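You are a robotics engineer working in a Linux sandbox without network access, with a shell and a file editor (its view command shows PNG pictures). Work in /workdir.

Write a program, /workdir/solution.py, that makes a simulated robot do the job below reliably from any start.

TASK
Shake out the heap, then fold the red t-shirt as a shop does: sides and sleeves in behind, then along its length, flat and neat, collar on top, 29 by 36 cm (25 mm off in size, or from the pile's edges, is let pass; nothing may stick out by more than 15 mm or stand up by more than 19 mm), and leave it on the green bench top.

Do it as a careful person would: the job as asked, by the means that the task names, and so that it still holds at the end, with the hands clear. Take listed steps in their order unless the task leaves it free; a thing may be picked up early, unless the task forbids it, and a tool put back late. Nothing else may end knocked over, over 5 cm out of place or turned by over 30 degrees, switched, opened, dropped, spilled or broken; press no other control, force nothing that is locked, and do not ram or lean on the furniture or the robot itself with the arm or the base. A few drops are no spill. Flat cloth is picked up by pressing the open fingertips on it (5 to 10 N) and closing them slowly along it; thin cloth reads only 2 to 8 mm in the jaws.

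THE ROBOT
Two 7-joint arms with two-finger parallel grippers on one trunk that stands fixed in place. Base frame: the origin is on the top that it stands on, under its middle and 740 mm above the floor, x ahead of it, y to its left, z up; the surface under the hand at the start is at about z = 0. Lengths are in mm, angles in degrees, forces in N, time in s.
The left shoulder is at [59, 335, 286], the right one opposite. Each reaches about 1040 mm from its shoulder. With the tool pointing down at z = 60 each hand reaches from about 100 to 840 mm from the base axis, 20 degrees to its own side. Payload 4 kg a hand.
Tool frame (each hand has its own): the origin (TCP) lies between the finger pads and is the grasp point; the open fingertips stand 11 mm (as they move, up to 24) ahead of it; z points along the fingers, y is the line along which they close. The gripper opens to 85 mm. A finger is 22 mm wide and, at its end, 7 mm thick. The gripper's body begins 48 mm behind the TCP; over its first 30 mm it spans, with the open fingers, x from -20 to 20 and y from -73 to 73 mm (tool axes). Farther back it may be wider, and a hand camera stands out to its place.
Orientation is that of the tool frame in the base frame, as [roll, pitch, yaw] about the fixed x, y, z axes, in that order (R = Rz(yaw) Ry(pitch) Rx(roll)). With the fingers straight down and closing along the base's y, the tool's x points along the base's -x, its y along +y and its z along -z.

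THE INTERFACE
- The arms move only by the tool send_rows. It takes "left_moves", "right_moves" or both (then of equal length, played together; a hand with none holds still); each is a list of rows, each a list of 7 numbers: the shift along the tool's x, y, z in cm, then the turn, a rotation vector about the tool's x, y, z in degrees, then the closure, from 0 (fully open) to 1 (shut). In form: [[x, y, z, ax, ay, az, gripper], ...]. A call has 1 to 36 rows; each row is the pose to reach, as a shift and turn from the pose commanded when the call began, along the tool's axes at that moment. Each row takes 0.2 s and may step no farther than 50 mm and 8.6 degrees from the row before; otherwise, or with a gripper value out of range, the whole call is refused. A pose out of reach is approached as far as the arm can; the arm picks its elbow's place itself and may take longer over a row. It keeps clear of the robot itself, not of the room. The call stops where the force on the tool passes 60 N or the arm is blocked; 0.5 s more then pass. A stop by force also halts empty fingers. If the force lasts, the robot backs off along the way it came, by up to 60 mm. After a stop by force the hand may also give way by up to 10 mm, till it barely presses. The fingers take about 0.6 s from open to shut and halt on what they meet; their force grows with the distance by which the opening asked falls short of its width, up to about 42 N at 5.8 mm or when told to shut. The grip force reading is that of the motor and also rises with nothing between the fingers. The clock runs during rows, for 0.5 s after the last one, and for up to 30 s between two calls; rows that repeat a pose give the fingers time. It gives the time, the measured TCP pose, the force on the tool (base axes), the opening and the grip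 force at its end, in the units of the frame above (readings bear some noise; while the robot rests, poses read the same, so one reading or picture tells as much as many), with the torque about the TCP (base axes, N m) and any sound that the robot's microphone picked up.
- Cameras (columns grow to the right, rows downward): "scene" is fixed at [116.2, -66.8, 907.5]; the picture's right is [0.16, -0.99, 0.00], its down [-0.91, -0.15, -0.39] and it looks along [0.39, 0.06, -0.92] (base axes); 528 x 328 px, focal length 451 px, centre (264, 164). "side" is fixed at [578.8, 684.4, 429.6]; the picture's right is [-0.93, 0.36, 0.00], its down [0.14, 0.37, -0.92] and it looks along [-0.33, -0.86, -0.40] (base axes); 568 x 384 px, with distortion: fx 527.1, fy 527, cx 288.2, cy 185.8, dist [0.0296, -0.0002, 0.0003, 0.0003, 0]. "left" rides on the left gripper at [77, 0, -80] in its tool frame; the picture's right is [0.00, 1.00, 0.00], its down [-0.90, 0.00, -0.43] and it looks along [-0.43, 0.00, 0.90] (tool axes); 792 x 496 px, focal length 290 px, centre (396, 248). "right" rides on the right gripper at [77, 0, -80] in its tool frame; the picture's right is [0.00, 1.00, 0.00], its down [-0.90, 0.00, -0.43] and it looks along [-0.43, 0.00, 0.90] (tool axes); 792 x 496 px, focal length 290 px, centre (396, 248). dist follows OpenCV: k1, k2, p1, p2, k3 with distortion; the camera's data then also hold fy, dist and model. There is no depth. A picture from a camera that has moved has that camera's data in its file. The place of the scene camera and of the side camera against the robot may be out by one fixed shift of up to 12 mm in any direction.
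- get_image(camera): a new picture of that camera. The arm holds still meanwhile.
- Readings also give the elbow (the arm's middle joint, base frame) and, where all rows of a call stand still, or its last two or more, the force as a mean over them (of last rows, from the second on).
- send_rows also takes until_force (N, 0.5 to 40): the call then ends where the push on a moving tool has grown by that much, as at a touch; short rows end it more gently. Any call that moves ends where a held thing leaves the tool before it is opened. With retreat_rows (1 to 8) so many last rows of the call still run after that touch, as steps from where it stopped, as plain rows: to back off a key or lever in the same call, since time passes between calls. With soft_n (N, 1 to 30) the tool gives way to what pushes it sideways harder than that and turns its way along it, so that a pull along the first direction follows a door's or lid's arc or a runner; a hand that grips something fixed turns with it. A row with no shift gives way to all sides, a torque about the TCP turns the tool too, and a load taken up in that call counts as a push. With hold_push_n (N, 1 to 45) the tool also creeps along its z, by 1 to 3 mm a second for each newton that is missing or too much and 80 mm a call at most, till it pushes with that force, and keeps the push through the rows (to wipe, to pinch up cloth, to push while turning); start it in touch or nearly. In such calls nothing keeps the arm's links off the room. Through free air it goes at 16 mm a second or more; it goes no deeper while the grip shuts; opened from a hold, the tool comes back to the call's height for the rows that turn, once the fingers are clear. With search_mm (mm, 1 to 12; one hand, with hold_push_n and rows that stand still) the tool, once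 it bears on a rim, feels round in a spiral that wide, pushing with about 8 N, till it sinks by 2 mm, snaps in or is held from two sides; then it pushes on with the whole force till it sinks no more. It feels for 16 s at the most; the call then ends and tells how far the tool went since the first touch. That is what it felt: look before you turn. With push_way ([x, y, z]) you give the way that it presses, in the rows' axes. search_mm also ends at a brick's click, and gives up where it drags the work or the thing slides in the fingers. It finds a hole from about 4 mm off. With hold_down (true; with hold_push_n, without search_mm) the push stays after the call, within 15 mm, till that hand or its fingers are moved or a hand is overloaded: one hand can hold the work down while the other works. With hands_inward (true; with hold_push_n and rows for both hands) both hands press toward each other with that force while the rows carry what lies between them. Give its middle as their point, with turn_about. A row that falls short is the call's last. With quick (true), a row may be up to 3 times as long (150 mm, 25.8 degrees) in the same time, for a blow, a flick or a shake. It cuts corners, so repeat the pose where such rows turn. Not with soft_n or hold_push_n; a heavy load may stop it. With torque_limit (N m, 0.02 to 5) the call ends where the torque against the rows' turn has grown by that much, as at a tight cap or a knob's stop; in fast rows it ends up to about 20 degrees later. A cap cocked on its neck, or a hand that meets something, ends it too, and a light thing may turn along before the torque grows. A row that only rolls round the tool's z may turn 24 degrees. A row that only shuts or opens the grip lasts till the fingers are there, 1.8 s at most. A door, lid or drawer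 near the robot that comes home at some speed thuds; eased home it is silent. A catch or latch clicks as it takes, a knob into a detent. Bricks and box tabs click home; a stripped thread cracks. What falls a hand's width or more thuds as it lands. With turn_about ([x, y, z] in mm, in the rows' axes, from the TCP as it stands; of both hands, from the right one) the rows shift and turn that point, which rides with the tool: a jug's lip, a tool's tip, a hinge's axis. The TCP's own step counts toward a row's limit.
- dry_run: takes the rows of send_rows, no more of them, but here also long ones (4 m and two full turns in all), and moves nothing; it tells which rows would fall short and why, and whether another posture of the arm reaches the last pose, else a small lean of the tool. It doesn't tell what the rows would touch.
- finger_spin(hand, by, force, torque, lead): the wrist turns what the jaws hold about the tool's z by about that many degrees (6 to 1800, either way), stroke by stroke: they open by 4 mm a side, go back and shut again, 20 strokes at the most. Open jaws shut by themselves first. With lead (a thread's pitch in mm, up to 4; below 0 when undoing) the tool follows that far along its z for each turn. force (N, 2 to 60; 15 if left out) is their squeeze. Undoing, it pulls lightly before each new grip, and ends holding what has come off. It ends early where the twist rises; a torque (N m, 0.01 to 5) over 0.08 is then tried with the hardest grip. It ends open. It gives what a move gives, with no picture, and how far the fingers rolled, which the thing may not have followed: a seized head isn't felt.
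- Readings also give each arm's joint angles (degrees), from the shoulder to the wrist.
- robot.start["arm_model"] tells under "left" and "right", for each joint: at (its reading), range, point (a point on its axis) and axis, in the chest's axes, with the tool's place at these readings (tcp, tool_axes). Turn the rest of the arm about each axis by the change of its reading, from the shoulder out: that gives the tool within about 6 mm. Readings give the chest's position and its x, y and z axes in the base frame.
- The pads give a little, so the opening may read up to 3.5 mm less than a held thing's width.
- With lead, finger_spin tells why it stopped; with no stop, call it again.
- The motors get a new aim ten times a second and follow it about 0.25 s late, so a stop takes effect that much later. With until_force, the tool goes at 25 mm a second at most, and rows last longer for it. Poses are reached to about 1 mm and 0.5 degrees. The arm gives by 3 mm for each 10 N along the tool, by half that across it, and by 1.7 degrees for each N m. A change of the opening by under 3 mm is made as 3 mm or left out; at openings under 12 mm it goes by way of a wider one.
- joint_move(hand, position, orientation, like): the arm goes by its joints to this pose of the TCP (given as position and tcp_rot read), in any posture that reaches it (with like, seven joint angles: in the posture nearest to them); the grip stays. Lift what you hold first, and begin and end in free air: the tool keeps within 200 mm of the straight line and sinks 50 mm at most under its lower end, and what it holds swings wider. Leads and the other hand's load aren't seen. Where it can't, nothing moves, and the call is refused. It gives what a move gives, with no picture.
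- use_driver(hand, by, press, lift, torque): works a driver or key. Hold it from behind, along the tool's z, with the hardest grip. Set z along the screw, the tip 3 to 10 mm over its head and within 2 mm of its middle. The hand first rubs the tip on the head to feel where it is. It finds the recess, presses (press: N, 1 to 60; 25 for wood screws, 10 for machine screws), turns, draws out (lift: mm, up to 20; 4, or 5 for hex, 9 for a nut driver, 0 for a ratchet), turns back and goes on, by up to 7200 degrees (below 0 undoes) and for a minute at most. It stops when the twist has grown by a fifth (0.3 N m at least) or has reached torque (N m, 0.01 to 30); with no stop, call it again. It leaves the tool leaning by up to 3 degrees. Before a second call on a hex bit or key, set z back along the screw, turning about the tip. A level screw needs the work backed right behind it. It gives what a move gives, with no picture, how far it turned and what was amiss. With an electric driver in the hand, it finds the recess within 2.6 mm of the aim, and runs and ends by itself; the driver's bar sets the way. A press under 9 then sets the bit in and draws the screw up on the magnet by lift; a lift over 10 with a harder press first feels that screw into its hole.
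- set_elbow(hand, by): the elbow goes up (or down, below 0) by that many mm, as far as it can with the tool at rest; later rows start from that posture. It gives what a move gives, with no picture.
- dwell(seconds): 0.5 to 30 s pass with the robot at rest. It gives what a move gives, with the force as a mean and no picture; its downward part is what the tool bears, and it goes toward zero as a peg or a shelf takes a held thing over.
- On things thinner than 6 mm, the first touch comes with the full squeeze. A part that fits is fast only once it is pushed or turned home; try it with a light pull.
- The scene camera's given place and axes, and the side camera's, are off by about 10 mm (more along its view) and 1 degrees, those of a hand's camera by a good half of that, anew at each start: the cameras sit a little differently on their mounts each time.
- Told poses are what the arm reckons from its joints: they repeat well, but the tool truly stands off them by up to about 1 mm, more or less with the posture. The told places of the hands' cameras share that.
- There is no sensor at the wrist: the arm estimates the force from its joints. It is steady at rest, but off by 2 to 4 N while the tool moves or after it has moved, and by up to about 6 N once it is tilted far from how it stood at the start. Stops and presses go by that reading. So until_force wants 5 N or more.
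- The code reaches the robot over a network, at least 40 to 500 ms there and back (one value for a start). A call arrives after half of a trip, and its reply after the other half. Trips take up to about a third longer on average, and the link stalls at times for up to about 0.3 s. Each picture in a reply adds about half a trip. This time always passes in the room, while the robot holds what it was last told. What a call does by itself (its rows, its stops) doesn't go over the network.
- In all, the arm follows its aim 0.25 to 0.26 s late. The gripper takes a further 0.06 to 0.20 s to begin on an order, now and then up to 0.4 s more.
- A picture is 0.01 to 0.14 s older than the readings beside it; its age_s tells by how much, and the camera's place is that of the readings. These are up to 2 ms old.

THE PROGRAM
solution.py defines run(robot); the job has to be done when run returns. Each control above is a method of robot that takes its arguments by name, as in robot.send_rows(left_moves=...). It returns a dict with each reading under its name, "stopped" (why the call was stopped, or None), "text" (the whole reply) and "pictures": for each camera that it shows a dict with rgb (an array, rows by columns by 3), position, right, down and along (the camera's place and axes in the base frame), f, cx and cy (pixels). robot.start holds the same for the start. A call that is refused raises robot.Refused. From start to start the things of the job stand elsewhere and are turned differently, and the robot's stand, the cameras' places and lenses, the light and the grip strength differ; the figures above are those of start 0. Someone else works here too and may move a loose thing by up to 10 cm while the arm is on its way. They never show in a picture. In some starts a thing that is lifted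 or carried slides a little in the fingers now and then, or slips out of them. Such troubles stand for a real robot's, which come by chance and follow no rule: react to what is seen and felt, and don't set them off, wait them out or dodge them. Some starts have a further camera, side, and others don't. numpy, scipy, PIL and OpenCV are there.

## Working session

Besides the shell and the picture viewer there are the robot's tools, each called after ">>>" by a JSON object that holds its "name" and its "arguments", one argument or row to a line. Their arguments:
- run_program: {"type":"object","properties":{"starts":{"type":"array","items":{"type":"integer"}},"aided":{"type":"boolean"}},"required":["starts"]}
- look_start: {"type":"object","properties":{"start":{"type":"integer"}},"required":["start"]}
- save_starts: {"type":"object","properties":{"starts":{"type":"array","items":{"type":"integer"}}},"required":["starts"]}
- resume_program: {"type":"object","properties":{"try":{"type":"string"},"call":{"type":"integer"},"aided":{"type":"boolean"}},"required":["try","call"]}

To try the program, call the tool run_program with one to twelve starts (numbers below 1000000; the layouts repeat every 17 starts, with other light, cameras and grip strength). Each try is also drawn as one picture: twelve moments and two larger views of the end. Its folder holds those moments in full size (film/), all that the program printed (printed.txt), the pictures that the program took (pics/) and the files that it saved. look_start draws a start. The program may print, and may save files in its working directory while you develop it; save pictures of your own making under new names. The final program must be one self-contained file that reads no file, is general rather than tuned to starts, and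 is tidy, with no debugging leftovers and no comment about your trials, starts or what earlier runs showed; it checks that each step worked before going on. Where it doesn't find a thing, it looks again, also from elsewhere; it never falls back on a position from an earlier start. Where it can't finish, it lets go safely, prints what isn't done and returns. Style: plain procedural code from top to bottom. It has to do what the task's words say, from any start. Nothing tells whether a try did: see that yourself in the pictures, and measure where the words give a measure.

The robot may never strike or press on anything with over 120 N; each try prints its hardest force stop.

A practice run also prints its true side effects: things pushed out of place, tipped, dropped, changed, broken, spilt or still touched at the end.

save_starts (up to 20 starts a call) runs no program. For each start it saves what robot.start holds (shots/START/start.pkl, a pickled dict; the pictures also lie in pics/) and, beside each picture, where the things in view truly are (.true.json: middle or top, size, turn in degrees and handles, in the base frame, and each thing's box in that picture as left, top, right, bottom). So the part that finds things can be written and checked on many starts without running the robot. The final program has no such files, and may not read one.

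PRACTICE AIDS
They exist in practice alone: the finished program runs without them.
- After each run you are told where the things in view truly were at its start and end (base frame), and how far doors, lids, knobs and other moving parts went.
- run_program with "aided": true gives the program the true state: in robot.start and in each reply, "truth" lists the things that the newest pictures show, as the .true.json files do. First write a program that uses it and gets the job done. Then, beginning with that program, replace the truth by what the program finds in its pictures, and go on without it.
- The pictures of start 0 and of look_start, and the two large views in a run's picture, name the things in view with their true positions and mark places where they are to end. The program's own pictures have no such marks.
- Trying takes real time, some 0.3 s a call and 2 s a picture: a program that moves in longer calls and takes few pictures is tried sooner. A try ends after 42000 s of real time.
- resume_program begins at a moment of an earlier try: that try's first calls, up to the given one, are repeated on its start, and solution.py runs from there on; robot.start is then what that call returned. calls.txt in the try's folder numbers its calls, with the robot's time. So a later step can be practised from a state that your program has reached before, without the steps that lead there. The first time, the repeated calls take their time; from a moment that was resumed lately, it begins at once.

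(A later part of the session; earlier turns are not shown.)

```bash
cd /workdir && cat src/d_hands.py src/d_plans.py
```

```text
# ---------------------------------------------------------------- handling cloth

HOVER, JAWS, PATIENCE = 110.0, 42.0, 520.0


def holds(hand):
    return W["state"][hand][4] == 0 and W["reply"][hand + "_gripper_width"] > 1


def carry(*ways, quick=False):
    """Move with cloth in hand, and make sure that it is still there."""
    holders = [hand for hand in HANDS if holds(hand)]
    move(*ways, quick=quick)
    if not all(holds(hand) for hand in holders):
        raise Trouble("the cloth slipped out")


def detour(goal):
    """Ways to a goal by a halfway point that has play, so that the arms can get round each other and the room."""
    return [{hand: np.r_[(W["state"][hand] + goal[hand][:7]) / 2, 150] for hand in goal}, goal]


def travel(*goals):
    """Take the hands to the best of several goals."""
    carry(*choose([detour(goal) for goal in goals])["ways"])


def both(frame, ahead, height, span, yaws=None, **rest):
    """Goals for the two hands, this far apart along a frame's line, but neither farther out than it may go."""
    out = {hand: min(ahead, frame["limits"][hand] if "limits" in frame else ahead) for hand in HANDS}
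    half = np.sqrt(max(span ** 2 - (out["left"] - out["right"]) ** 2, 0)) / 2
    return {hand: pose(spot_in(frame, out[hand], SIDE[hand] * half, height), yaws and yaws[hand], **rest)
            for hand in HANDS}


def hanging(frame, span, yaws=None, **rest):
    return both(frame, frame["hang"], HANG_HEIGHT, span, yaws, **rest)


def perch(frame, hand, ahead, across, height, view):
    """A pose near this one, off the walls and with the arm at ease, looking to its own side (1) or the other (-1)."""
    shifts = np.array(list(itertools.product(range(-200, 201, 10), repeat=2)), float)
    origin, angle, points = frame["origin"][None], frame["angle"], shifts + [ahead, across]
    spots = spread(origin, angle, points)[0]
    cost = np.abs(shifts) @ [0.5, 1.5] + np.maximum(np.abs(reach_to(origin, angle, points, SIDE[hand])[0] - 530) - 70, 0)
    cost += 5 * np.maximum(np.maximum(120 - wall_gaps(origin, angle, points)[0], spots @ W["bench"]["axes"][1] - W["bench"]["left"] - 60), 0)
    return pose(at(spots[cost.argmin()], height), angle - SIDE[hand] * view * 90, 85, (0, 0), play=80)


def park(hand):
    return perch(W["lanes"][OTHER[hand]], hand, 0, SIDE[hand] * 450, 360, -1)


def look(frame, aside=0):
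    """Pictures from both hands, high over the bench."""
    W["middle"] = spot_in(frame, 260, 0, 0)[:2]  #DEV
    travel(*[{hand: perch(frame, hand, 240, aside + SIDE[hand] * 210, 450, view) for hand, view in zip(HANDS, views)}
             for views in itertools.product((1, -1), repeat=2)])
    raise_elbows()
    return [shoot(hand) for hand in HANDS]


def levelled(hand, spot, yaw):
    """The lean with which both fingertips meet the bench together."""
    return -direction(yaw) * (tilt_for(hand, at(spot, 0)[None])[0] @ direction(yaw))


def plan_reach(choices, costs, then=lambda grips, yaws: [], height=HOVER, crosswise=25):
    """Plan how to bring open hands over one of several sets of grips (by hand: a spot, and the line of the pleat).

    The wrists are turned so that the ways given by then(grips, yaws) can follow; at a cost, a pleat may lie crosswise.
    """
    plans, notes = [], []
    for grips, cost in zip(choices, costs):
        spots = {hand: spot for hand, (spot, _) in grips.items()}
        for twists in itertools.product((0, 90, 180, 270), repeat=len(grips)):
            yaws = {hand: azimuth(hand, spot) + wrap(line + twist - azimuth(hand, spot))
                    for (hand, (spot, line)), twist in zip(grips.items(), twists)}
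            over = {hand: pose(at(spot, height), yaws[hand], JAWS, levelled(hand, spot, yaws[hand]))
                    for hand, spot in spots.items()}
            plans.append(detour(over) + [{hand: pose(at(spot, 0)) for hand, spot in spots.items()}] + then(spots, yaws))
            notes.append((spots, cost, crosswise * np.count_nonzero(np.mod(twists, 180))))
    plan = choose(plans, [cost + twisted for _, cost, twisted in notes])
    spots, _, twisted = notes[plan["index"]]
    return dict(plan, spots=spots, bother=plan["bother"] + twisted)


def reach(plan):
    """Bring the hands over the plan's spots; gives those, and the ways that are to follow the pinch."""
    if plan["risk"] > MOST_RISK - 4:
        raise OutOfReach("the arms can't do it from here")
    move(*plan["ways"][:2])
    return plan["spots"], plan["ways"][3:]


def check_unmoved(spots, mask):
    """From just above, see that the cloth still lies as it did; gives the pictures."""
    inner, outer = cv2.erode(mask, disc(12)) > 0, cv2.dilate(mask, disc(70)) == 0
    pictures = [shoot(hand) for hand in spots]
    for picture, spot in zip(pictures, spots.values()):
        cloth, bare = [e[0] > 0.5 for e in evidence([picture])]
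        near = np.linalg.norm(GRID - np.float32(spot), axis=-1) < 130
        gone, come = (bare & inner & near).sum(), (cloth & outer & near & W["top"]).sum()
        log("unmoved", picture["name"], gone, come, (inner & near).sum())  #DEV
        if gone > 0.25 * (inner & near).sum() or come * CELL ** 2 > 3000:
            raise Trouble("the shirt has moved")
    return pictures


def pinch(spots, height=0.0, toward=(0, 0)):
    """Press the open fingertips on the cloth, close them slowly along it and lift a little.

    With toward, the finger on that side stays in place and the other one does all the gathering.
    """
    sweep = {hand: direction(W["state"][hand][3] + 90) for hand in spots}
    sweep = {hand: line * (line @ toward) for hand, line in sweep.items()}
    for attempt in range(3):
        opening, z = JAWS + 12 * attempt, height - 1.5 * attempt
        ends = {hand: spot + sweep[hand] * (JAWS - 9) / 2 for hand, spot in spots.items()}

        def way(width, lift, rows=1):
            return dict({hand: pose(at(end - sweep[hand] * max(width - 9, 0) / 2, z + lift), opening=width)
                         for hand, end in ends.items()}, rows=rows)

        closing = [way(width, 0) for width in (*np.linspace(opening, 9, 5)[1:], 0)]
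        move(way(opening, 20, 1 + attempt), way(opening, 0, 2), *closing, way(0, 1.5), way(0, 16, 2))
        spots = {hand: spot for hand, spot in spots.items() if not holds(hand)}
        if not spots:
            return
    raise Trouble("the fingers caught no cloth")


def shake(*hands):
    tops = {hand: place_of(hand) for hand in hands}
    carry(*[dict({hand: pose(top - [0, 0, dip]) for hand, top in tops.items()}, speed=600)
            for dip in (110, 0, 110, 0, 0, 0)], quick=True)


def stretch(frame, span):
    """Draw the hands apart till the cloth between them is taut; gives the span at which it just isn't."""
    def pull():
        return np.subtract(W["reply"]["right_force"], W["reply"]["left_force"])[:2] @ frame["axes"][1]

    slack = pull()
    while pull() - slack < 6 and span < 860:
        span += 30
        carry(hanging(frame, span))
        log("stretch", round(span), round(pull() - slack, 1))  #DEV
    return span - 35


def laying(frame, span):
    """The ways by which hanging cloth is laid down toward the robot and let go.

    The hands first go outward and down, so that what is too long for the bench comes to lie tucked under.
    """
    return [*[both(frame, ahead, ahead - frame["drag"], span) for ahead in sorted(set(frame["limits"].values()))[::-1]],
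            both(frame, 100, 40, span), dict(both(frame, 20, 7, span), speed=130),
            dict(both(frame, 10, 8, span, opening=38), rows=4), both(frame, 10, HOVER, span)]


def lay_down(frame, span):
    """Shake the cloth that hangs from both hands, and lay it down."""
    frame = suited(frame, span)
    carry(hanging(frame, span - 18))
    shake(*HANDS)
    move(*laying(frame, span))


def let_go():
    """Lower whatever is held onto the bench, open the hands and take them clear."""
    for hand in HANDS:
        sync(hand)
    holders = [hand for hand in HANDS if holds(hand)]
    if any(place_of(hand)[2] > 150 for hand in holders):
        goal = {hand: park(hand) for hand in HANDS}
        for hand in holders:
            spot = spot_in(W["lanes"][holders[0]], 0, SIDE[hand] * 140, 80)
            goal[hand] = pose(spot, azimuth(hand, spot), 0, (0, 0), play=80)
        with contextlib.suppress(Trouble):
            travel({hand: pose(at(goal[hand], max(goal[hand][2], 420)), lean=(0, 0), play=80) for hand in HANDS})
            travel(goal)
    with contextlib.suppress(Trouble):
        play(trace([dict({hand: pose(place_of(hand) + [0, 0, 4], opening=50) for hand in HANDS}, rows=4)], parts=96))
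    try:
        move({hand: pose(at(place_of(hand), max(place_of(hand)[2] + 20, 200)), play=40) for hand in HANDS})
        travel({hand: park(hand) for hand in HANDS})
    except Trouble:
        for hand in HANDS:
            reposture(hand, park(hand))


# ---------------------------------------------------------------- plans for the steps

def plan_diagonal(frame, held, span):
    """Plan how to take cloth that is held by two far corners to where it can hang, stretch it and lay it down."""
    return choose([[hanging(frame, held - 50, dict(zip(HANDS, yaws)), lean=(0, 0)), hanging(frame, held - 10),
                    hanging(frame, span)] + laying(frame, span)
                   for yaws in itertools.product(frame["angle"] + np.array([90, -90]), repeat=2)])


def plan_hang(frame, left, right):
    """Plan how to lift the shirt by two spots and lay it down again."""
    span, line = np.linalg.norm(left - right), heading(left - right)
    frame = suited(frame, span)

    def then(_, yaws):
        yaws = {hand: yaws[hand] + wrap(frame["angle"] + 90 - line) for hand in HANDS}
        return [hanging(frame, span - 40, yaws, opening=0, lean=(0, 0)), hanging(frame, span - 10), *laying(frame, span)]

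    return plan_reach([{"left": (left, line), "right": (right, line)}], [0], then)


def plan_roll(spots, ends, way, top, run, rests):
    """Plan how to pinch cloth at two spots, roll it over to the ends no higher than top, let go and stroke it flat.

    It comes down along this run for each millimetre of its height, and is let go at the heights given by rests.
    """
    starts = spots + way * JAWS / 2
    peaks = np.minimum(top, 0.38 * (ends - starts) @ way)
    slopes, orders = np.outer(peaks, way), [HANDS, HANDS[::-1]]
    if abs(spots[0, 1] - spots[1, 1]) > 300:
        del orders[int(spots[0, 1] > spots[1, 1])]

    def then(hands, _):
        def stage(places, heights, opening=0, **pace):
            return dict({hand: pose(at(place, height), opening=opening, lean=(0, 0))
                         for hand, place, height in zip(hands, places, heights)}, **pace)

        return [stage(starts + 1.28 * slopes, peaks, speed=200), stage(ends - run * slopes, peaks, speed=220),
                stage(ends, rests, speed=130), stage(ends + 10 * way, rests, JAWS, rows=4),
                stage(ends + 55 * way, np.add(rests, 4), JAWS, rows=3), stage(ends + 60 * way, [HOVER] * 2, JAWS)]

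    return plan_reach([{hand: (spot, heading(way) + 90) for hand, spot in zip(hands, spots)} for hands in orders],
                      [0, 0], then)


def plan_side(spots, hinge, way):
    """Plan the fold of a sleeve and a hem corner about the line through the hinge."""
    starts = spots + way * JAWS / 2
    return plan_roll(spots, starts + 2 * np.outer((hinge - starts) @ way, way), way, 140, 1.28, (14, 9))


def plan_length(tops, hems, way):
    """Plan the fold that takes two spots of the shoulders' edge onto two spots of the hem."""
    return plan_roll(tops + way * JAWS / 2, hems - 25 * way, way, 88, 0.45, (21, 21))


def plan_frame(collar, span=np.linalg.norm(HEM_GRIP - SHOULDER_GRIP)):
    """Of the likely lines along which to lay the shirt down, the one from which the arms do best."""
    best = dict(cost=np.inf)
    for frame in likely_frames(collar, span):
        if frame["cost"] > best["cost"] - 10:
            break
        middle, (ahead, across) = (SHOULDER_GRIP[1] + HEM_GRIP[1]) / 2, frame["axes"]

        def spots(*points):
            return frame["origin"] + (np.array(points) + [FIRST_FOLD, -middle]) @ [ahead, -collar * across]

        if collar:
            sleeve = (min(CUFF_CORNER[0], frame["extent"] - FIRST_FOLD - 16), CUFF_CORNER[1])
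            lanes = (INSET - FIRST_FOLD, WIDTH - INSET - FIRST_FOLD)
            plans = [plan_hang(frame, *spots(SHOULDER_GRIP, HEM_GRIP)[::collar]),
                     plan_side(spots(sleeve, HEM_CORNER), frame["origin"] + WIDTH * ahead, -ahead),
                     plan_length(*[spots(*[(x, y) for x in lanes]) for y in (28, LENGTH)], -collar * across)]
        else:
            plans = [plan_diagonal(frame, 620, span)]
        log("try", collar, round(span), {k: I(frame[k]) for k in ("cost", "origin", "angle", "extent")}, I(list(frame["limits"].values())), [(round(p["bother"]), round(p["risk"])) for p in plans])  #DEV
        frame["cost"] += sum(plan["bother"] for plan in plans) / 2
        best = min(best, frame, key=lambda frame: frame["cost"])
    log("frame", collar, {k: I(best[k]) for k in ("cost", "origin", "angle", "extent")}, I(list(best["limits"].values())))  #DEV
    return best
```

```bash
cd /workdir && cat src/b_vision.py
```

```text
# ---------------------------------------------------------------- pictures

CELL = 2.0
CORNER = np.array([-400.0, -1100.0])
GRID = np.stack(np.meshgrid(CORNER[0] + CELL * np.arange(700), CORNER[1] + CELL * np.arange(1100), indexing="ij"),
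                -1).astype(np.float32)


def shoot(camera):
    return labelled(W["robot"].get_image(camera=camera)["pictures"][camera], camera)


def labelled(picture, camera):
    """A picture with its camera's name and the pixels that the hand's own fingers leave free."""
    free = np.ones(np.shape(picture["rgb"])[:2], np.uint8)
    if camera in HANDS:
        half, tips = W["state"][camera][4] / 2, tips_ahead(W["state"][camera][4]) + 4
        for side in (1, -1):
            finger = np.array([(-14, half - 5, tips), (-14, half + 11, tips), (14, half - 5, tips - 10),
                               (16, half + 27, -24), (22, half + 60, -50), (40, half - 12, -40)]) * [1, side, 1]
            seen = (finger - [77, 0, -80]) @ np.array([[0, 1, 0], [-0.902, 0, -0.431], [-0.431, 0, 0.902]]).T
            pixels = [picture["cx"], picture["cy"]] + picture["f"] * seen[:, :2] / seen[:, 2:]
            cv2.fillConvexPoly(free, cv2.convexHull(pixels.astype(np.int32)), 0)
        free[int(picture["cy"] + 0.74 * picture["f"]):] = 0
    return dict(picture, name=camera, free=free > 0)


def camera_of(picture, fix=None):
    """The camera's place and its axes (columns), set right by what the survey found."""
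    axes = np.array([picture[k] for k in ("right", "down", "along")], float).T
    if fix is None:
        fix = W["fix"].get(picture["name"], np.zeros(6))
    return picture["position"] + axes @ fix[:3], axes @ Rot.from_rotvec(fix[3:], degrees=True).as_matrix()


def to_bench(picture, pixels, fix=None):
    """Where the rays through these pixels meet the bench top, and how long they are."""
    place, axes = camera_of(picture, fix)
    rays = np.c_[(pixels + 0.5 - [picture["cx"], picture["cy"]]) / picture["f"], np.ones(len(pixels))] @ axes.T
    depth = place[2] / np.maximum(-rays[:, 2], 0.05)
    return place[:2] + rays[:, :2] * depth[:, None], depth * np.linalg.norm(rays, axis=1)


def sample(picture, image, points, height):
    """An image's values at points of a level plane; zero where the camera doesn't see them."""
    place, axes = camera_of(picture)
    seen = points @ axes[:2].astype(np.float32) + ((at((0, 0), height) - place) @ axes).astype(np.float32)
    scale = np.float32(picture["f"]) / np.maximum(seen[..., 2], 1e-3)
    return cv2.remap(image, (seen[..., 0] * scale + np.float32(picture["cx"] - 0.5)).clip(-9, 9999),
                     (seen[..., 1] * scale + np.float32(picture["cy"] - 0.5)).clip(-9, 9999), cv2.INTER_LINEAR)


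def colours(picture):
    """Masks of the red cloth, the green top and brown wood."""
    rgb = cv2.GaussianBlur(np.asarray(picture["rgb"], np.float32), (0, 0), 0.7) + 4
    red, blue = np.log(rgb[..., 0] / rgb[..., 1]), np.log(rgb[..., 2] / rgb[..., 1])
    if picture["name"] not in W["cast"]:
        greenish = (red < -0.1) & (blue < -0.05) & (rgb[..., 1] > 35) & picture["free"]
        if greenish.sum() > 2000:
            W["cast"][picture["name"]] = np.median(red[greenish]), np.median(blue[greenish])
    top_red, top_blue = W["cast"].get(picture["name"], (-0.35, -0.3))
    red, blue = red - top_red, blue - top_blue
    warm = (red > 0.65) & picture["free"]
    cloth = warm & (blue > -0.14) & (blue + 0.9 * red > 0.67)
    return cloth, (red < 0.14) & (np.abs(blue) < 0.16) & (rgb[..., 1] > 20) & picture["free"], warm & ~cloth


def cell_of(points):
    index = np.round((np.asarray(points) - CORNER) / CELL).astype(int)
    return index[..., 0].clip(0, GRID.shape[0] - 1), index[..., 1].clip(0, GRID.shape[1] - 1)


def disc(radius):
    return cv2.getStructuringElement(cv2.MORPH_ELLIPSE, (2 * int(radius / CELL) + 1,) * 2)


def evidence(pictures, points=GRID, height=2.0):
    """For each picture and each cell of the bench, how much it shows cloth and how much bare top."""
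    seen = []
    for picture in pictures:
        red, green, wood = colours(picture)
        seen.append(sample(picture, np.dstack([red, green | wood]).astype(np.float32), points, height))
    return np.moveaxis(seen, -1, 0)


def shirt_mask(pictures, footprint=False, height=2.0):
    """The shirt as seen from above; with footprint, only where no picture shows the bare top."""
    cloth, bare = evidence(pictures, GRID, height)
    if footprint:
        mask = (cloth.max(0) > 0.5) & (bare.max(0) < 0.5)
    else:
        near = np.array([1 / np.maximum(((GRID - np.float32(p["position"][:2])) ** 2).sum(-1) + p["position"][2] ** 2,
                                        1) ** 2 for p in pictures])
        mask = (((cloth - bare) * near).sum(0) > 0) & (cloth.max(0) > 0.3)
    mask = cv2.morphologyEx((mask & W["area"]).astype(np.uint8), cv2.MORPH_OPEN, disc(3))
    count, labels, stats, _ = cv2.connectedComponentsWithStats(cv2.morphologyEx(mask, cv2.MORPH_CLOSE, disc(4)))
    on_bench = np.bincount(labels[W["top"]], minlength=count)[1:]
    if count < 2 or on_bench.max() * CELL ** 2 < 1000:
        return None
    outer = cv2.findContours((labels == 1 + on_bench.argmax()).astype(np.uint8), cv2.RETR_EXTERNAL,
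                             cv2.CHAIN_APPROX_NONE)[0]
    return cv2.drawContours(np.zeros_like(mask), outer, 0, 1, -1)


def outline_of(mask):
    contour = max(cv2.findContours(mask, cv2.RETR_EXTERNAL, cv2.CHAIN_APPROX_NONE)[0], key=len)
    return CORNER + CELL * contour[:, 0, ::-1]


# ---------------------------------------------------------------- the room

def green_rim(picture):
    """Pixels on the rim of the green top, the rim's direction at each, and some pixels from its inside."""
    green = cv2.morphologyEx(colours(picture)[1].astype(np.uint8), cv2.MORPH_OPEN, np.ones((7, 7)))
    count, labels, stats, _ = cv2.connectedComponentsWithStats(green)
    green = ((stats[:, cv2.CC_STAT_AREA] > 5000)[labels] & (green > 0)).astype(np.uint8)
    rim = cv2.morphologyEx(green, cv2.MORPH_GRADIENT, np.ones((3, 3)))
    rim &= cv2.erode(picture["free"].astype(np.uint8), np.ones((13, 13)), borderValue=0)
    rows, columns = [index[::5] for index in np.nonzero(rim)]
    slope = np.gradient(cv2.GaussianBlur(green.astype(np.float32), (0, 0), 4))
    along = np.c_[slope[0][rows, columns], -slope[1][rows, columns]]
    along /= np.maximum(np.linalg.norm(along, axis=1, keepdims=True), 1e-9)
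    return np.c_[columns, rows].astype(float), along, 4.0 * np.argwhere(green[::4, ::4])[:, ::-1]


def fit_bench(pictures):
    """Fit a rectangle to the green top, and with it the small errors of the two hand cameras."""
    rims, alongs, insides = zip(*[green_rim(p) for p in pictures])
    rim, length = map(np.concatenate, zip(*[to_bench(p, r) for p, r in zip(pictures, rims)]))
    step = np.vstack([to_bench(p, r + a)[0] for p, r, a in zip(pictures, rims, alongs)]) - rim
    outward, weight = np.degrees(np.arctan2(step[:, 0], -step[:, 1])), 600 / length * (length < 1400)
    inside, far = map(np.concatenate, zip(*[to_bench(p, i[::7]) for p, i in zip(pictures, insides)]))
    inside = np.unique(np.round(inside[far < 1400] / 20), axis=0) * 20

    def edges(angle):
        """The places of the front, back, right and left edges if the top is turned so, and the votes for them."""
        found = []
        for out, facing in zip(np.kron(axes_of(angle), [[-1], [1]]), (180, 0, -90, 90)):
            bins = ((rim @ out + 2000) / 5).astype(int).clip(0, 800)
            votes = np.bincount(bins, (np.abs(wrap(outward - angle - facing)) < 10) * (weight > 0), 801)
            votes = np.convolve(votes[:800], [1, 2, 3, 3, 3, 2, 1], "same")
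            nearest, farthest = np.percentile(inside @ out, [94, 99.7])
            votes[:int((nearest + 2000) / 5)] = 0
            found.append((5 * votes.argmax() - 1997.5 if votes.max() > 250 else farthest, votes.max()))
        return np.array(found).T * [[-1, 1, -1, 1], [1, 1, 1, 1]]

    angle = max(np.arange(-45, 45, 1.0), key=lambda angle: edges(angle)[1].sum())
    if np.diff(edges(angle)[0]) @ [1, 0, -1] > 0:
        angle -= 90 * np.sign(angle)
    guess = np.r_[angle, edges(angle)[0], np.zeros(12)]
    spread = np.r_[5, [40] * 4, [4, 4, 9, 0.5, 0.5, 0.5] * 2]
    side = np.abs(wrap(outward[:, None] - angle - [180, 0, -90, 90])).argmin(1)
    weight *= (np.abs((outward - angle + 45) % 90 - 45) < 12) & (edges(angle)[1][side] > 250)

    def gaps(x):
        points = np.vstack([to_bench(p, r, x[5:].reshape(2, 6)[HANDS.index(p["name"])])[0]
                            for p, r in zip(pictures, rims)]) @ axes_of(x[0]).T
        return points[np.arange(len(side)), side // 2] - x[1 + side]

    x = guess
    for gate in (25, 12, 6):
        trust = weight * (np.abs(gaps(x)) * weight < gate) / 4
        x = least_squares(lambda x: np.r_[gaps(x) * trust, (x - guess) / spread], x,
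                          loss="soft_l1", f_scale=0.5, x_scale=spread, max_nfev=12).x
    log("bench", x.round(2).tolist(), I(edges(angle)[1]), np.bincount(side[trust > 0]), np.abs(gaps(x)[trust > 0]).mean().round(2))  #DEV
    W["fix"] = dict(zip(HANDS, x[5:].reshape(2, 6)))
    W["bench"] = dict(angle=x[0], axes=axes_of(x[0]), front=x[1], wall=x[2], right=x[3], left=x[4])
    for hand in HANDS:
        sync(hand)


def map_room(pictures):
    """Mark the bench top, and for each cell how far it is from anything on which cloth can't lie."""
    bench = W["bench"]
    back, left = np.moveaxis(GRID @ bench["axes"].T, -1, 0)
    strip = (back > bench["front"]) & (back < bench["wall"]) & (left > bench["right"])
    W["top"], W["area"] = strip & (left < bench["left"]), strip & (left < bench["left"] + 85)
    cloth, bare = evidence(pictures)
    seen = np.max([sample(p, p["free"].astype(np.float32), GRID, 2.0) for p in pictures], axis=0) > 0.5
    free = (((cloth + bare).max(0) > 0.5) | W["top"] & ~seen) & strip & (left < bench["left"] + 60)
    free = cv2.morphologyEx(free.astype(np.uint8), cv2.MORPH_CLOSE, disc(12))
    _, labels, stats, _ = cv2.connectedComponentsWithStats(1 - free)
    free[(stats[:, cv2.CC_STAT_AREA] * CELL ** 2 < 5000)[labels]] = 1
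    for foot in (*W["shoulder"].values(), (0, 0)):
        free[np.linalg.norm(GRID - np.float32(foot), axis=-1) < 50] = 0
    W["room"] = CELL * (cv2.distanceTransform(free, cv2.DIST_L2, 5) - cv2.distanceTransform(1 - free, cv2.DIST_L2, 5))


def reposture(hand, state):
    """Take a hand to this state by the arm's joints, into a posture with the elbow up."""
    (place,), turn = tool_poses(hand, state[None, :7])
    out = azimuth(hand, state)
    like = [-SIDE[hand] * out, 18, 0, 58, 0, 98, SIDE[hand] * wrap(out - state[3])]
    with contextlib.suppress(W["robot"].Refused):
        W["reply"] = W["robot"].joint_move(hand=hand, position=place.tolist(), like=np.array(like).tolist(),
                                           orientation=turn.as_euler("xyz", degrees=True)[0].tolist())
    log("joint_move", hand, I(state), I(W["reply"][hand + "_joint angles"]), W["reply"]["clock"])  #DEV
    sync(hand)


def raise_elbows(drift=25):
    """Bring an elbow that has drifted sideways back up."""
    for hand in HANDS:
        angles = W["reply"][hand + "_joint angles"]
        if drift < abs(angles[2]) < 110 and angles[1] > 11:
            W["reply"] = W["robot"].set_elbow(hand=hand, by=100)
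            log("elbow", hand, I(angles), I(W["reply"][hand + "_joint angles"]), W["reply"]["clock"])  #DEV
            sync(hand)
        angles = W["reply"][hand + "_joint angles"]
        if abs(angles[2]) > (85 if angles[1] > 0 else 45) and W["state"][hand][4] > 0:
            reposture(hand, W["state"][hand])


def survey():
    """Look round from two spots well inside the green top; gives the pictures."""
    first = [labelled(p, name) for name, p in W["robot"].start["pictures"].items()]
    green = np.vstack([to_bench(p, green_rim(p)[2])[0] for p in first])
    hull = cv2.convexHull(green[np.linalg.norm(green, axis=1) < 1300].astype(np.float32))
    spots, merits = {}, {}
    for hand in HANDS:
        reach, angle = np.array(list(itertools.product((470, 430, 390, 350), range(-70, 71, 5)))).T
        spots[hand] = W["shoulder"][hand] + (reach * direction(angle)).T
        inside = [cv2.pointPolygonTest(hull, tuple(p), True) for p in spots[hand]]
        merits[hand] = (np.minimum(inside, 170) + 0.2 * reach - 0.3 * np.abs(angle)
                        - 0.03 * np.linalg.norm(spots[hand] - place_of(hand)[:2], axis=1))
    apart = (spots["left"][:, None] - spots["right"]) @ unit(place_of("left") - place_of("right"))[:2]
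    merit = merits["left"][:, None] + merits["right"] + np.minimum(apart, 320)
    spots = {hand: spots[hand][k] for hand, k in zip(HANDS, np.unravel_index(merit.argmax(), merit.shape))}
    log("perch", spots)  #DEV
    ahead = np.mean([azimuth(hand, spots[hand]) for hand in HANDS])
    move({hand: pose(at(spots[hand], 250), opening=85, lean=(0, 0)) for hand in HANDS},
         {hand: pose(yaw=ahead) for hand in HANDS})
    raise_elbows()
    pictures = [p for p in first if p["name"] in HANDS]
    for turn, height in ((80, 380), (-80, 380), (0, 380)):
        move({hand: pose(at(spots[hand], height), ahead + turn) for hand in HANDS})
        pictures += [shoot(hand) for hand in HANDS]
    fit_bench(pictures)
    map_room(pictures)
    return pictures[-6:]
```

```bash
cd /workdir && cat src/c_shirt.py
```

```text
# ---------------------------------------------------------------- the shirt's shape
# Points of the shirt: sideways from its middle line, and down from the top of the collar.

LENGTH, WIDTH, PILE_LENGTH = 678.0, 290.0, 360.0
HALF_OUTLINE = np.array([(0, 17), (40, 12), (78, 0), (83, 20), (208, 62), (302, 124), (366, 186), (289, 290),
                         (242, 282), (247, LENGTH), (0, LENGTH)], float)
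SHOULDER_GRIP, HEM_GRIP = np.array([153, 66.0]), np.array([166, LENGTH - 28])
HEM_CORNER, CUFF_CORNER, SLEEVE_ROOT = np.array([228, LENGTH - 20]), np.array([338, 188.0]), np.array([225, 112.0])
# Where those two grips put the first fold, how far the other sleeve and side reach from it, how far inside its edges
# the folded strip is taken, and how far from the hem the top of the last bend lies.
FIRST_FOLD, SLEEVE_DROP, BODY_DROP, INSET, BEND_TO_HEM = 135.0, 501.0, 382.0, 38.0, 295.0


def spaced(polygon, step):
    """Evenly spaced points round a polygon, and the outward normals there."""
    closed = np.vstack([polygon, polygon[:1]])
    run = np.r_[0, np.cumsum(np.linalg.norm(np.diff(closed, axis=0), axis=1))]
    marks = np.arange(0, run[-1] - step / 2, step)
    points = np.c_[np.interp(marks, run, closed[:, 0]), np.interp(marks, run, closed[:, 1])]
    along = np.roll(points, -1, 0) - np.roll(points, 1, 0)
    outward = np.c_[along[:, 1], -along[:, 0]] * np.sign(cv2.contourArea(points.astype(np.float32), True))
    return points, outward / np.maximum(np.linalg.norm(outward, axis=1, keepdims=True), 1e-9)


OUTLINE, NORMALS = spaced(np.vstack([HALF_OUTLINE, HALF_OUTLINE[-2:0:-1] * [-1, 1]]), 5.0)
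# The collar and the sleeves tell more about how the shirt lies than its straight sides do.
TELLING = np.where(OUTLINE[:, 1] < 330, 1.3, 0.7)


def peaks_of(merit, count):
    """The best few local peaks of a merit that runs round in a ring."""
    round_it = np.max([np.roll(merit, k) for k in range(-7, 8)], axis=0)
    peaks = np.nonzero(merit == round_it)[0]
    return peaks[np.argsort(-merit[peaks])[:count]]


def placed(fit, points):
    """Points of the shirt in the base frame; a fit is the angle of its sideways axis and its collar's place."""
    return np.asarray(points) @ axes_of(fit[0]) + fit[1:]


def depth_in(frame, points):
    return (np.asarray(points) - frame["origin"]) @ frame["axes"][0]


def rough_fits(mask, frame):
    """The few places where the shirt's outline agrees best with the mask's, away from where it was let go."""
    step, size = 8, 170
    b, a = np.meshgrid(*[step * (np.arange(size) - size // 2)] * 2, indexing="ij")
    middle = frame["origin"] + 150 * frame["axes"][0]
    gap = CELL * (cv2.distanceTransform(1 - mask, cv2.DIST_L2, 5) - cv2.distanceTransform(mask, cv2.DIST_L2, 5))
    gap = gap[cell_of(middle + np.dstack([b, a]) @ frame["axes"])]
    astray = np.clip((gap - 22) / 35, 0, 1) * np.where(b + 150 < frame["extent"] - 30, 0.8, 0.1)
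    field = (np.exp(-(gap / 13) ** 2) - astray) * np.clip((b + 150 - 45) / 40, 0, 1)
    centre, found = np.array([0, LENGTH / 2]), []
    for angle in range(0, 360, 3):
        stamp = np.zeros((121, 121), np.float32)
        np.add.at(stamp, tuple(np.round((OUTLINE - centre) @ axes_of(angle) / step + 60).astype(int).T), TELLING)
        score = cv2.filter2D(field.astype(np.float32), -1, stamp, borderType=cv2.BORDER_CONSTANT)
        k = np.unravel_index(score.argmax(), score.shape)
        turn = frame["angle"] + angle
        found.append((score[k], np.r_[turn, middle + [b[k], a[k]] @ frame["axes"] - centre @ axes_of(turn)]))
    return [found[k][1] for k in peaks_of(np.array([f[0] for f in found]), 3)]


def matches(fit, edge, gate):
    """For each point of the shirt's outline, the nearest point of the seen edge, and whether that is a match."""
    points, normals = placed(fit, OUTLINE), NORMALS @ axes_of(fit[0])
    _, nearest = cKDTree(np.c_[edge[0], 25 * edge[1]]).query(np.c_[points, 25 * normals])
    good = (np.linalg.norm(edge[0][nearest] - points, axis=1) < gate) & ((edge[1][nearest] * normals).sum(1) > 0.7)
    return edge[0][nearest], good


def fine_fit(fit, edge, focus=None):
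    """Pull a fit onto the seen edge, all over or mainly round one point of the shirt."""
    weight = np.ones(len(OUTLINE))
    if focus is not None:
        weight = np.exp(-(np.linalg.norm(OUTLINE - focus, axis=1) / 130) ** 2) + 0.004
    for gate in (36, 30, 24, 20, 16, 16) if focus is None else (70, 55, 40, 30, 22, 16, 16):
        seen, good = matches(fit, edge, gate)
        points, normals = placed(fit, OUTLINE), NORMALS @ axes_of(fit[0])
        error, arm = ((seen - points) * normals).sum(1), points - fit[1:]
        slopes = np.c_[np.radians(arm[:, 0] * normals[:, 1] - arm[:, 1] * normals[:, 0]), normals]
        trust = (weight * good / (1 + (error / (gate / 3)) ** 2))[:, None] * slopes
        fit = fit + np.linalg.solve(trust.T @ slopes + np.diag([1, 0.02, 0.02]), trust.T @ error)
    return fit


def read_shirt(mask, frame):
    """Make out the part of the shirt that lies flat beyond the edge at which it was let go."""
    points, normals = spaced(outline_of(mask), 6.0)
    normals = normals + np.roll(normals, 1, 0) + np.roll(normals, -1, 0)
    normals /= np.maximum(np.linalg.norm(normals, axis=1, keepdims=True), 1e-9)
    depth = depth_in(frame, points)
    loose = (depth > 130) | (depth > 30) & (normals @ frame["axes"][0] > -0.6)
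    if loose.sum() < 50:
        return None
    edge = points[loose], normals[loose]
    found = []
    for fit in rough_fits(mask, frame):
        fit = fine_fit(fit, edge)
        good, out = matches(fit, edge, 18)[1], depth_in(frame, placed(fit, OUTLINE))
        due = (out > 60) & (good | (out < frame["extent"] - 30))
        merit = 5 * TELLING @ (due * (1.4 * good - 0.4))
        found.append((merit, dict(fit=fit, edge=edge, near=points[~loose], due=due, share=good[due].mean())))
    log("fit", [(round(m), round(f["share"], 2), I(f["fit"])) for m, f in found])  #DEV
    merit, shirt = max(found, key=lambda f: f[0])
    return shirt if merit > 480 else None


def locate(shirt, point):
    """A point of the shirt in the base frame by the outline round it, and how well that outline is matched."""
    fit = fine_fit(shirt["fit"], shirt["edge"], point)
    round_it = (np.linalg.norm(OUTLINE - point, axis=1) < 125) & shirt["due"]
    return placed(fit, point), (matches(fit, shirt["edge"], 10)[1] & round_it).sum() / max(round_it.sum(), 25)


def neckline(shirt, pictures):
    """Above zero if the dark band of the low front neckline shows, below if not; None if that part isn't seen."""
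    if locate(shirt, np.array([0, 20.0]))[1] < 0.4:
        return None
    fit = fine_fit(shirt["fit"], shirt["edge"], np.array([0, 20.0]))
    grid = placed(fit, np.stack(np.meshgrid(np.arange(-100, 101), np.arange(0, 141)), -1)).astype(np.float32)
    across = np.linspace(-62, 62, 60)
    band = np.c_[100 + across, 91 - across ** 2 / 79]
    normals = np.c_[across, np.full(len(across), 39.5)] / np.hypot(across, 39.5)[:, None]
    contrasts = []
    for picture in pictures:
        if sample(picture, picture["free"].astype(np.float32), grid, 3.0)[30:120, 30:170].mean() > 0.95:
            red = np.log(np.asarray(picture["rgb"], np.float32)[..., 0] + 8)
            patch = cv2.GaussianBlur(sample(picture, red, grid, 3.0), (0, 0), 2.5)
            for shift in itertools.product(range(-15, 16, 3), repeat=2):
                inner, middle, outer = [patch[tuple(np.round(band + shift + step * normals).astype(int).T[::-1])]
                                        for step in (-19, 0, 21)]
                contrasts.append(np.median((np.minimum(inner, outer) - middle).reshape(3, -1), axis=1).min())
    log("neck", round(float(max(contrasts)), 3) if contrasts else None)  #DEV
    return max(contrasts) - 0.02 if contrasts else None


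def corners_of(mask):
    """Spots just inside the mask's outline, the way inward from each, and how well a corner stands out there."""
    points = spaced(outline_of(mask), 6.0)[0]
    blurred = [cv2.GaussianBlur(mask.astype(np.float32), (0, 0), s / CELL) for s in (16, 36)]
    sharpness = 1 - (blurred[0] + blurred[1])[cell_of(points)]
    inward = np.stack([slope[cell_of(points)] for slope in np.gradient(blurred[0])], 1)
    inward /= np.maximum(np.linalg.norm(inward, axis=1, keepdims=True), 1e-9)
    spots = points + 22 * inward
    return spots, heading(inward.T), sharpness - np.maximum(45 - W["room"][cell_of(spots)], 0) / 60


# ---------------------------------------------------------------- where to lay it

HANG_HEIGHT = 590.0
# How far apart the hands may be when they hold two far corners.
DIAGONALS = (790, 700)


def spread(origins, angle, points):
    """Points (ahead, across) laid out from each of several origins."""
    return origins[:, None] + np.asarray(points, float) @ axes_of(angle)


def room_at(origins, angle, points):
    return W["room"][cell_of(spread(origins, angle, points))]


def reach_to(origins, angle, points, side):
    return np.linalg.norm(spread(origins, angle, points) - W["shoulder"][HANDS[(1 - side) // 2]], axis=-1)


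def wall_gaps(origins, angle, points):
    back, left = np.moveaxis(spread(origins, angle, points) @ W["bench"]["axes"].T, -1, 0)
    return np.minimum(W["bench"]["wall"] - back, left - W["bench"]["right"] - 40)


def excess(values):
    return np.maximum(values, 0).max(1)


def folding_cost(origins, angle, collar):
    """How little room there is to fold the shirt, with the middle of its first fold at each origin."""
    body = [(BODY_DROP, collar * a) for a in range(-320, 260, 48)] + [(230, collar * 360), (135, collar * 350)]
    room = room_at(origins, angle, body + [(b, -collar * 320) for b in range(0, 383, 48)])
    cost = 3 * excess(8 - room) + 0.15 * excess(60 - room)
    cost += 0.5 * excess(85 - wall_gaps(origins, angle, [(BODY_DROP - 20, -collar * 300)]))
    cost += excess(50 - wall_gaps(origins, angle, [(WIDTH - INSET, collar * 320), (WIDTH - INSET, -collar * 350)]))
    room = room_at(origins, angle, [(INSET, collar * a) for a in range(-350, 311, 20)])
    cost += 2 * excess(55 - room) + 0.3 * excess(110 - room)
    cost += 0.3 * excess(175 - reach_to(origins, angle, [(INSET, -collar * a) for a in range(-310, 351, 60)], -collar))
    cost += excess(reach_to(origins, angle, [(WIDTH - INSET, -collar * 350)], collar) - 1000)
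    cost += excess(reach_to(origins, angle, [(INSET, collar * 310)], -collar) - 800)
    pile = spread(origins, angle, [(b, -collar * a) for b in (-12, WIDTH + 12) for a in (-10, 385)])
    return cost + 3 * excess(pile @ W["bench"]["axes"][1] - W["bench"]["left"])


def likely_frames(collar, span):
    """Lines along which hands this far apart could lay the shirt down, the most promising ones first: by a folded
    side, with the collar to the left (1) or right (-1), or by two far corners (0)."""
    origins = np.array(list(itertools.product(range(40, 420, 5), range(-400, 480, 12))), float)
    origins, depths, found = origins[W["room"][cell_of(origins)] > 0], np.arange(250, 591, 5), []

    def run_of(free):
        return depths[np.maximum(np.cumprod(free, axis=1).sum(1) - 1, 0)]

    for angle in W["bench"]["angle"] + np.arange(-60, 61, 3):
        cost, limits = np.full(len(origins), 0.6 * abs(angle) ** 0.7 + 10 * max(abs(angle) - 50, 0)), {}
        deepest = np.min([run_of(room_at(origins, angle, [(b, across) for b in depths]) > 5)
                          for across in ((collar * 200, collar * 90) if collar else (-150, 0, 150))], axis=0)
        for side in (1, -1):
            line, end = [(b, side * span / 2) for b in depths], [(10, side * span / 2)]
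            limits[side] = np.minimum(run_of((wall_gaps(origins, angle, line) > 28)
                                             & (reach_to(origins, angle, line, side) < 880)), deepest + 30)
            near = reach_to(origins, angle, end, side)
            cost += 2 * excess(130 - near) + 0.3 * excess(200 - near) + excess(near - 700)
            arm = np.linspace(spread(origins, angle, end)[:, 0], W["shoulder"][HANDS[(1 - side) // 2]], 12, axis=1)
            cost += 0.7 * excess(np.linspace(130, 100, 12) - np.linalg.norm(arm, axis=-1))
            cost += excess(150 - reach_to(origins, angle, end, -side))
            cost += excess(40 - room_at(origins, angle, end)) + 0.2 * excess(90 - room_at(origins, angle, end))
        limits = {side: np.minimum(limits[side], limits[-side] + (40 if side == -collar else 160)) for side in (1, -1)}
        edge = room_at(origins, angle, [(0, a) for a in np.linspace(-span / 2 - 20, span / 2 + 20, 41)])
        inside = room_at(origins, angle, [(b, a * (span - b) / 14) for b in range(40, 241, 50) for a in range(-7, 8)])
        cost += 3 * excess(3 - edge) + 0.2 * excess(30 - edge) + 1000 * (inside < 0).any(1)
        depth = (limits[1] + limits[-1]) / 2 + 0.3 * collar * (limits[1] - limits[-1])
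        if collar:
            cost += 0.15 * (590 - depth) + 25 * (depth < SLEEVE_DROP + 25) + 0.6 * np.maximum(440 - depth, 0)
            cost += 2 * np.maximum(405 - depth, 0) + 2 * np.maximum(BODY_DROP + 10 - limits[-collar], 0)
            cost += folding_cost(origins, angle, collar)
        else:
            cost += 0.05 * (590 - depth) + 0.7 * np.maximum(490 - depth, 0) + 0.03 * np.abs(origins[:, 1])
            sides = room_at(origins, angle, [(b, side * (span - b) / 2) for b in (0, 150, 300) for side in (1, -1)])
            cost += excess(20 - sides) + 0.2 * excess(90 - sides)
        for k in np.argsort(cost)[:40]:
            far = max(limits[1][k], limits[-1][k])
            drag = np.clip((far - 410) / 3, 10, 60)
            found.append(dict(cost=cost[k], origin=origins[k], angle=angle, axes=axes_of(angle), span=span, drag=drag,
                              limits={hand: limits[SIDE[hand]][k] for hand in HANDS}, extent=min(depth[k], far - drag),
                              hang=min(2 * far - drag - HANG_HEIGHT, far - 100)))
    frames = []
    for frame in sorted(found, key=lambda frame: frame["cost"]):
        if all(np.linalg.norm(frame["origin"] - f["origin"]) + 5 * abs(frame["angle"] - f["angle"]) > 45 for f in frames):
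            frames.append(frame)
    return frames[:6]


def suited(frame, span):
    """The frame, moved along its line so that hands this far apart, not as planned, have room at its near end."""
    shifts = np.linspace(-0.5, 0.5, 11) * (frame["span"] - span)
    origins = frame["origin"] + np.outer(shifts, frame["axes"][1])
    room = room_at(origins, frame["angle"], [(10, span / 2), (10, -span / 2)])
    return dict(frame, origin=origins[(excess(100 - room) + 0.1 * np.abs(shifts)).argmin()])


def spot_in(frame, ahead, across, height):
    return at(frame["origin"] + np.array([ahead, across]) @ frame["axes"], height)


def plan_lane(holder):
    """A free line across the bench, along which this hand can draw the shirt out for the other one to take its end."""
    origins = np.array(list(itertools.product(range(200, 620, 20), range(-400, 480, 20))), float)
    side, found = SIDE[holder], []
    line = np.array([(0, side * a) for a in range(-315, 421, 105)])
    for angle in W["bench"]["angle"] * np.array([0, 0.25, 0.5, 0.75, 1]):
        room = room_at(origins, angle, line)
        cost = np.maximum(190 - room, 0).mean(1) + excess(50 - room) + 0.05 * np.abs(origins[:, 1])
        cost += 2 * excess(110 - wall_gaps(origins, angle, line))
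        cost += 0.5 * excess(np.abs(reach_to(origins, angle, line[1:], side) - 500) - 150)
        cost += 0.5 * excess(np.abs(reach_to(origins, angle, line[:4], -side) - 480) - 150)
        found.append((cost.min(), dict(origin=origins[cost.argmin()], angle=angle, axes=axes_of(angle))))
    log("lane", [(round(c), I(f["origin"])) for c, f in found])  #DEV
    return min(found, key=lambda f: f[0])[1]
```

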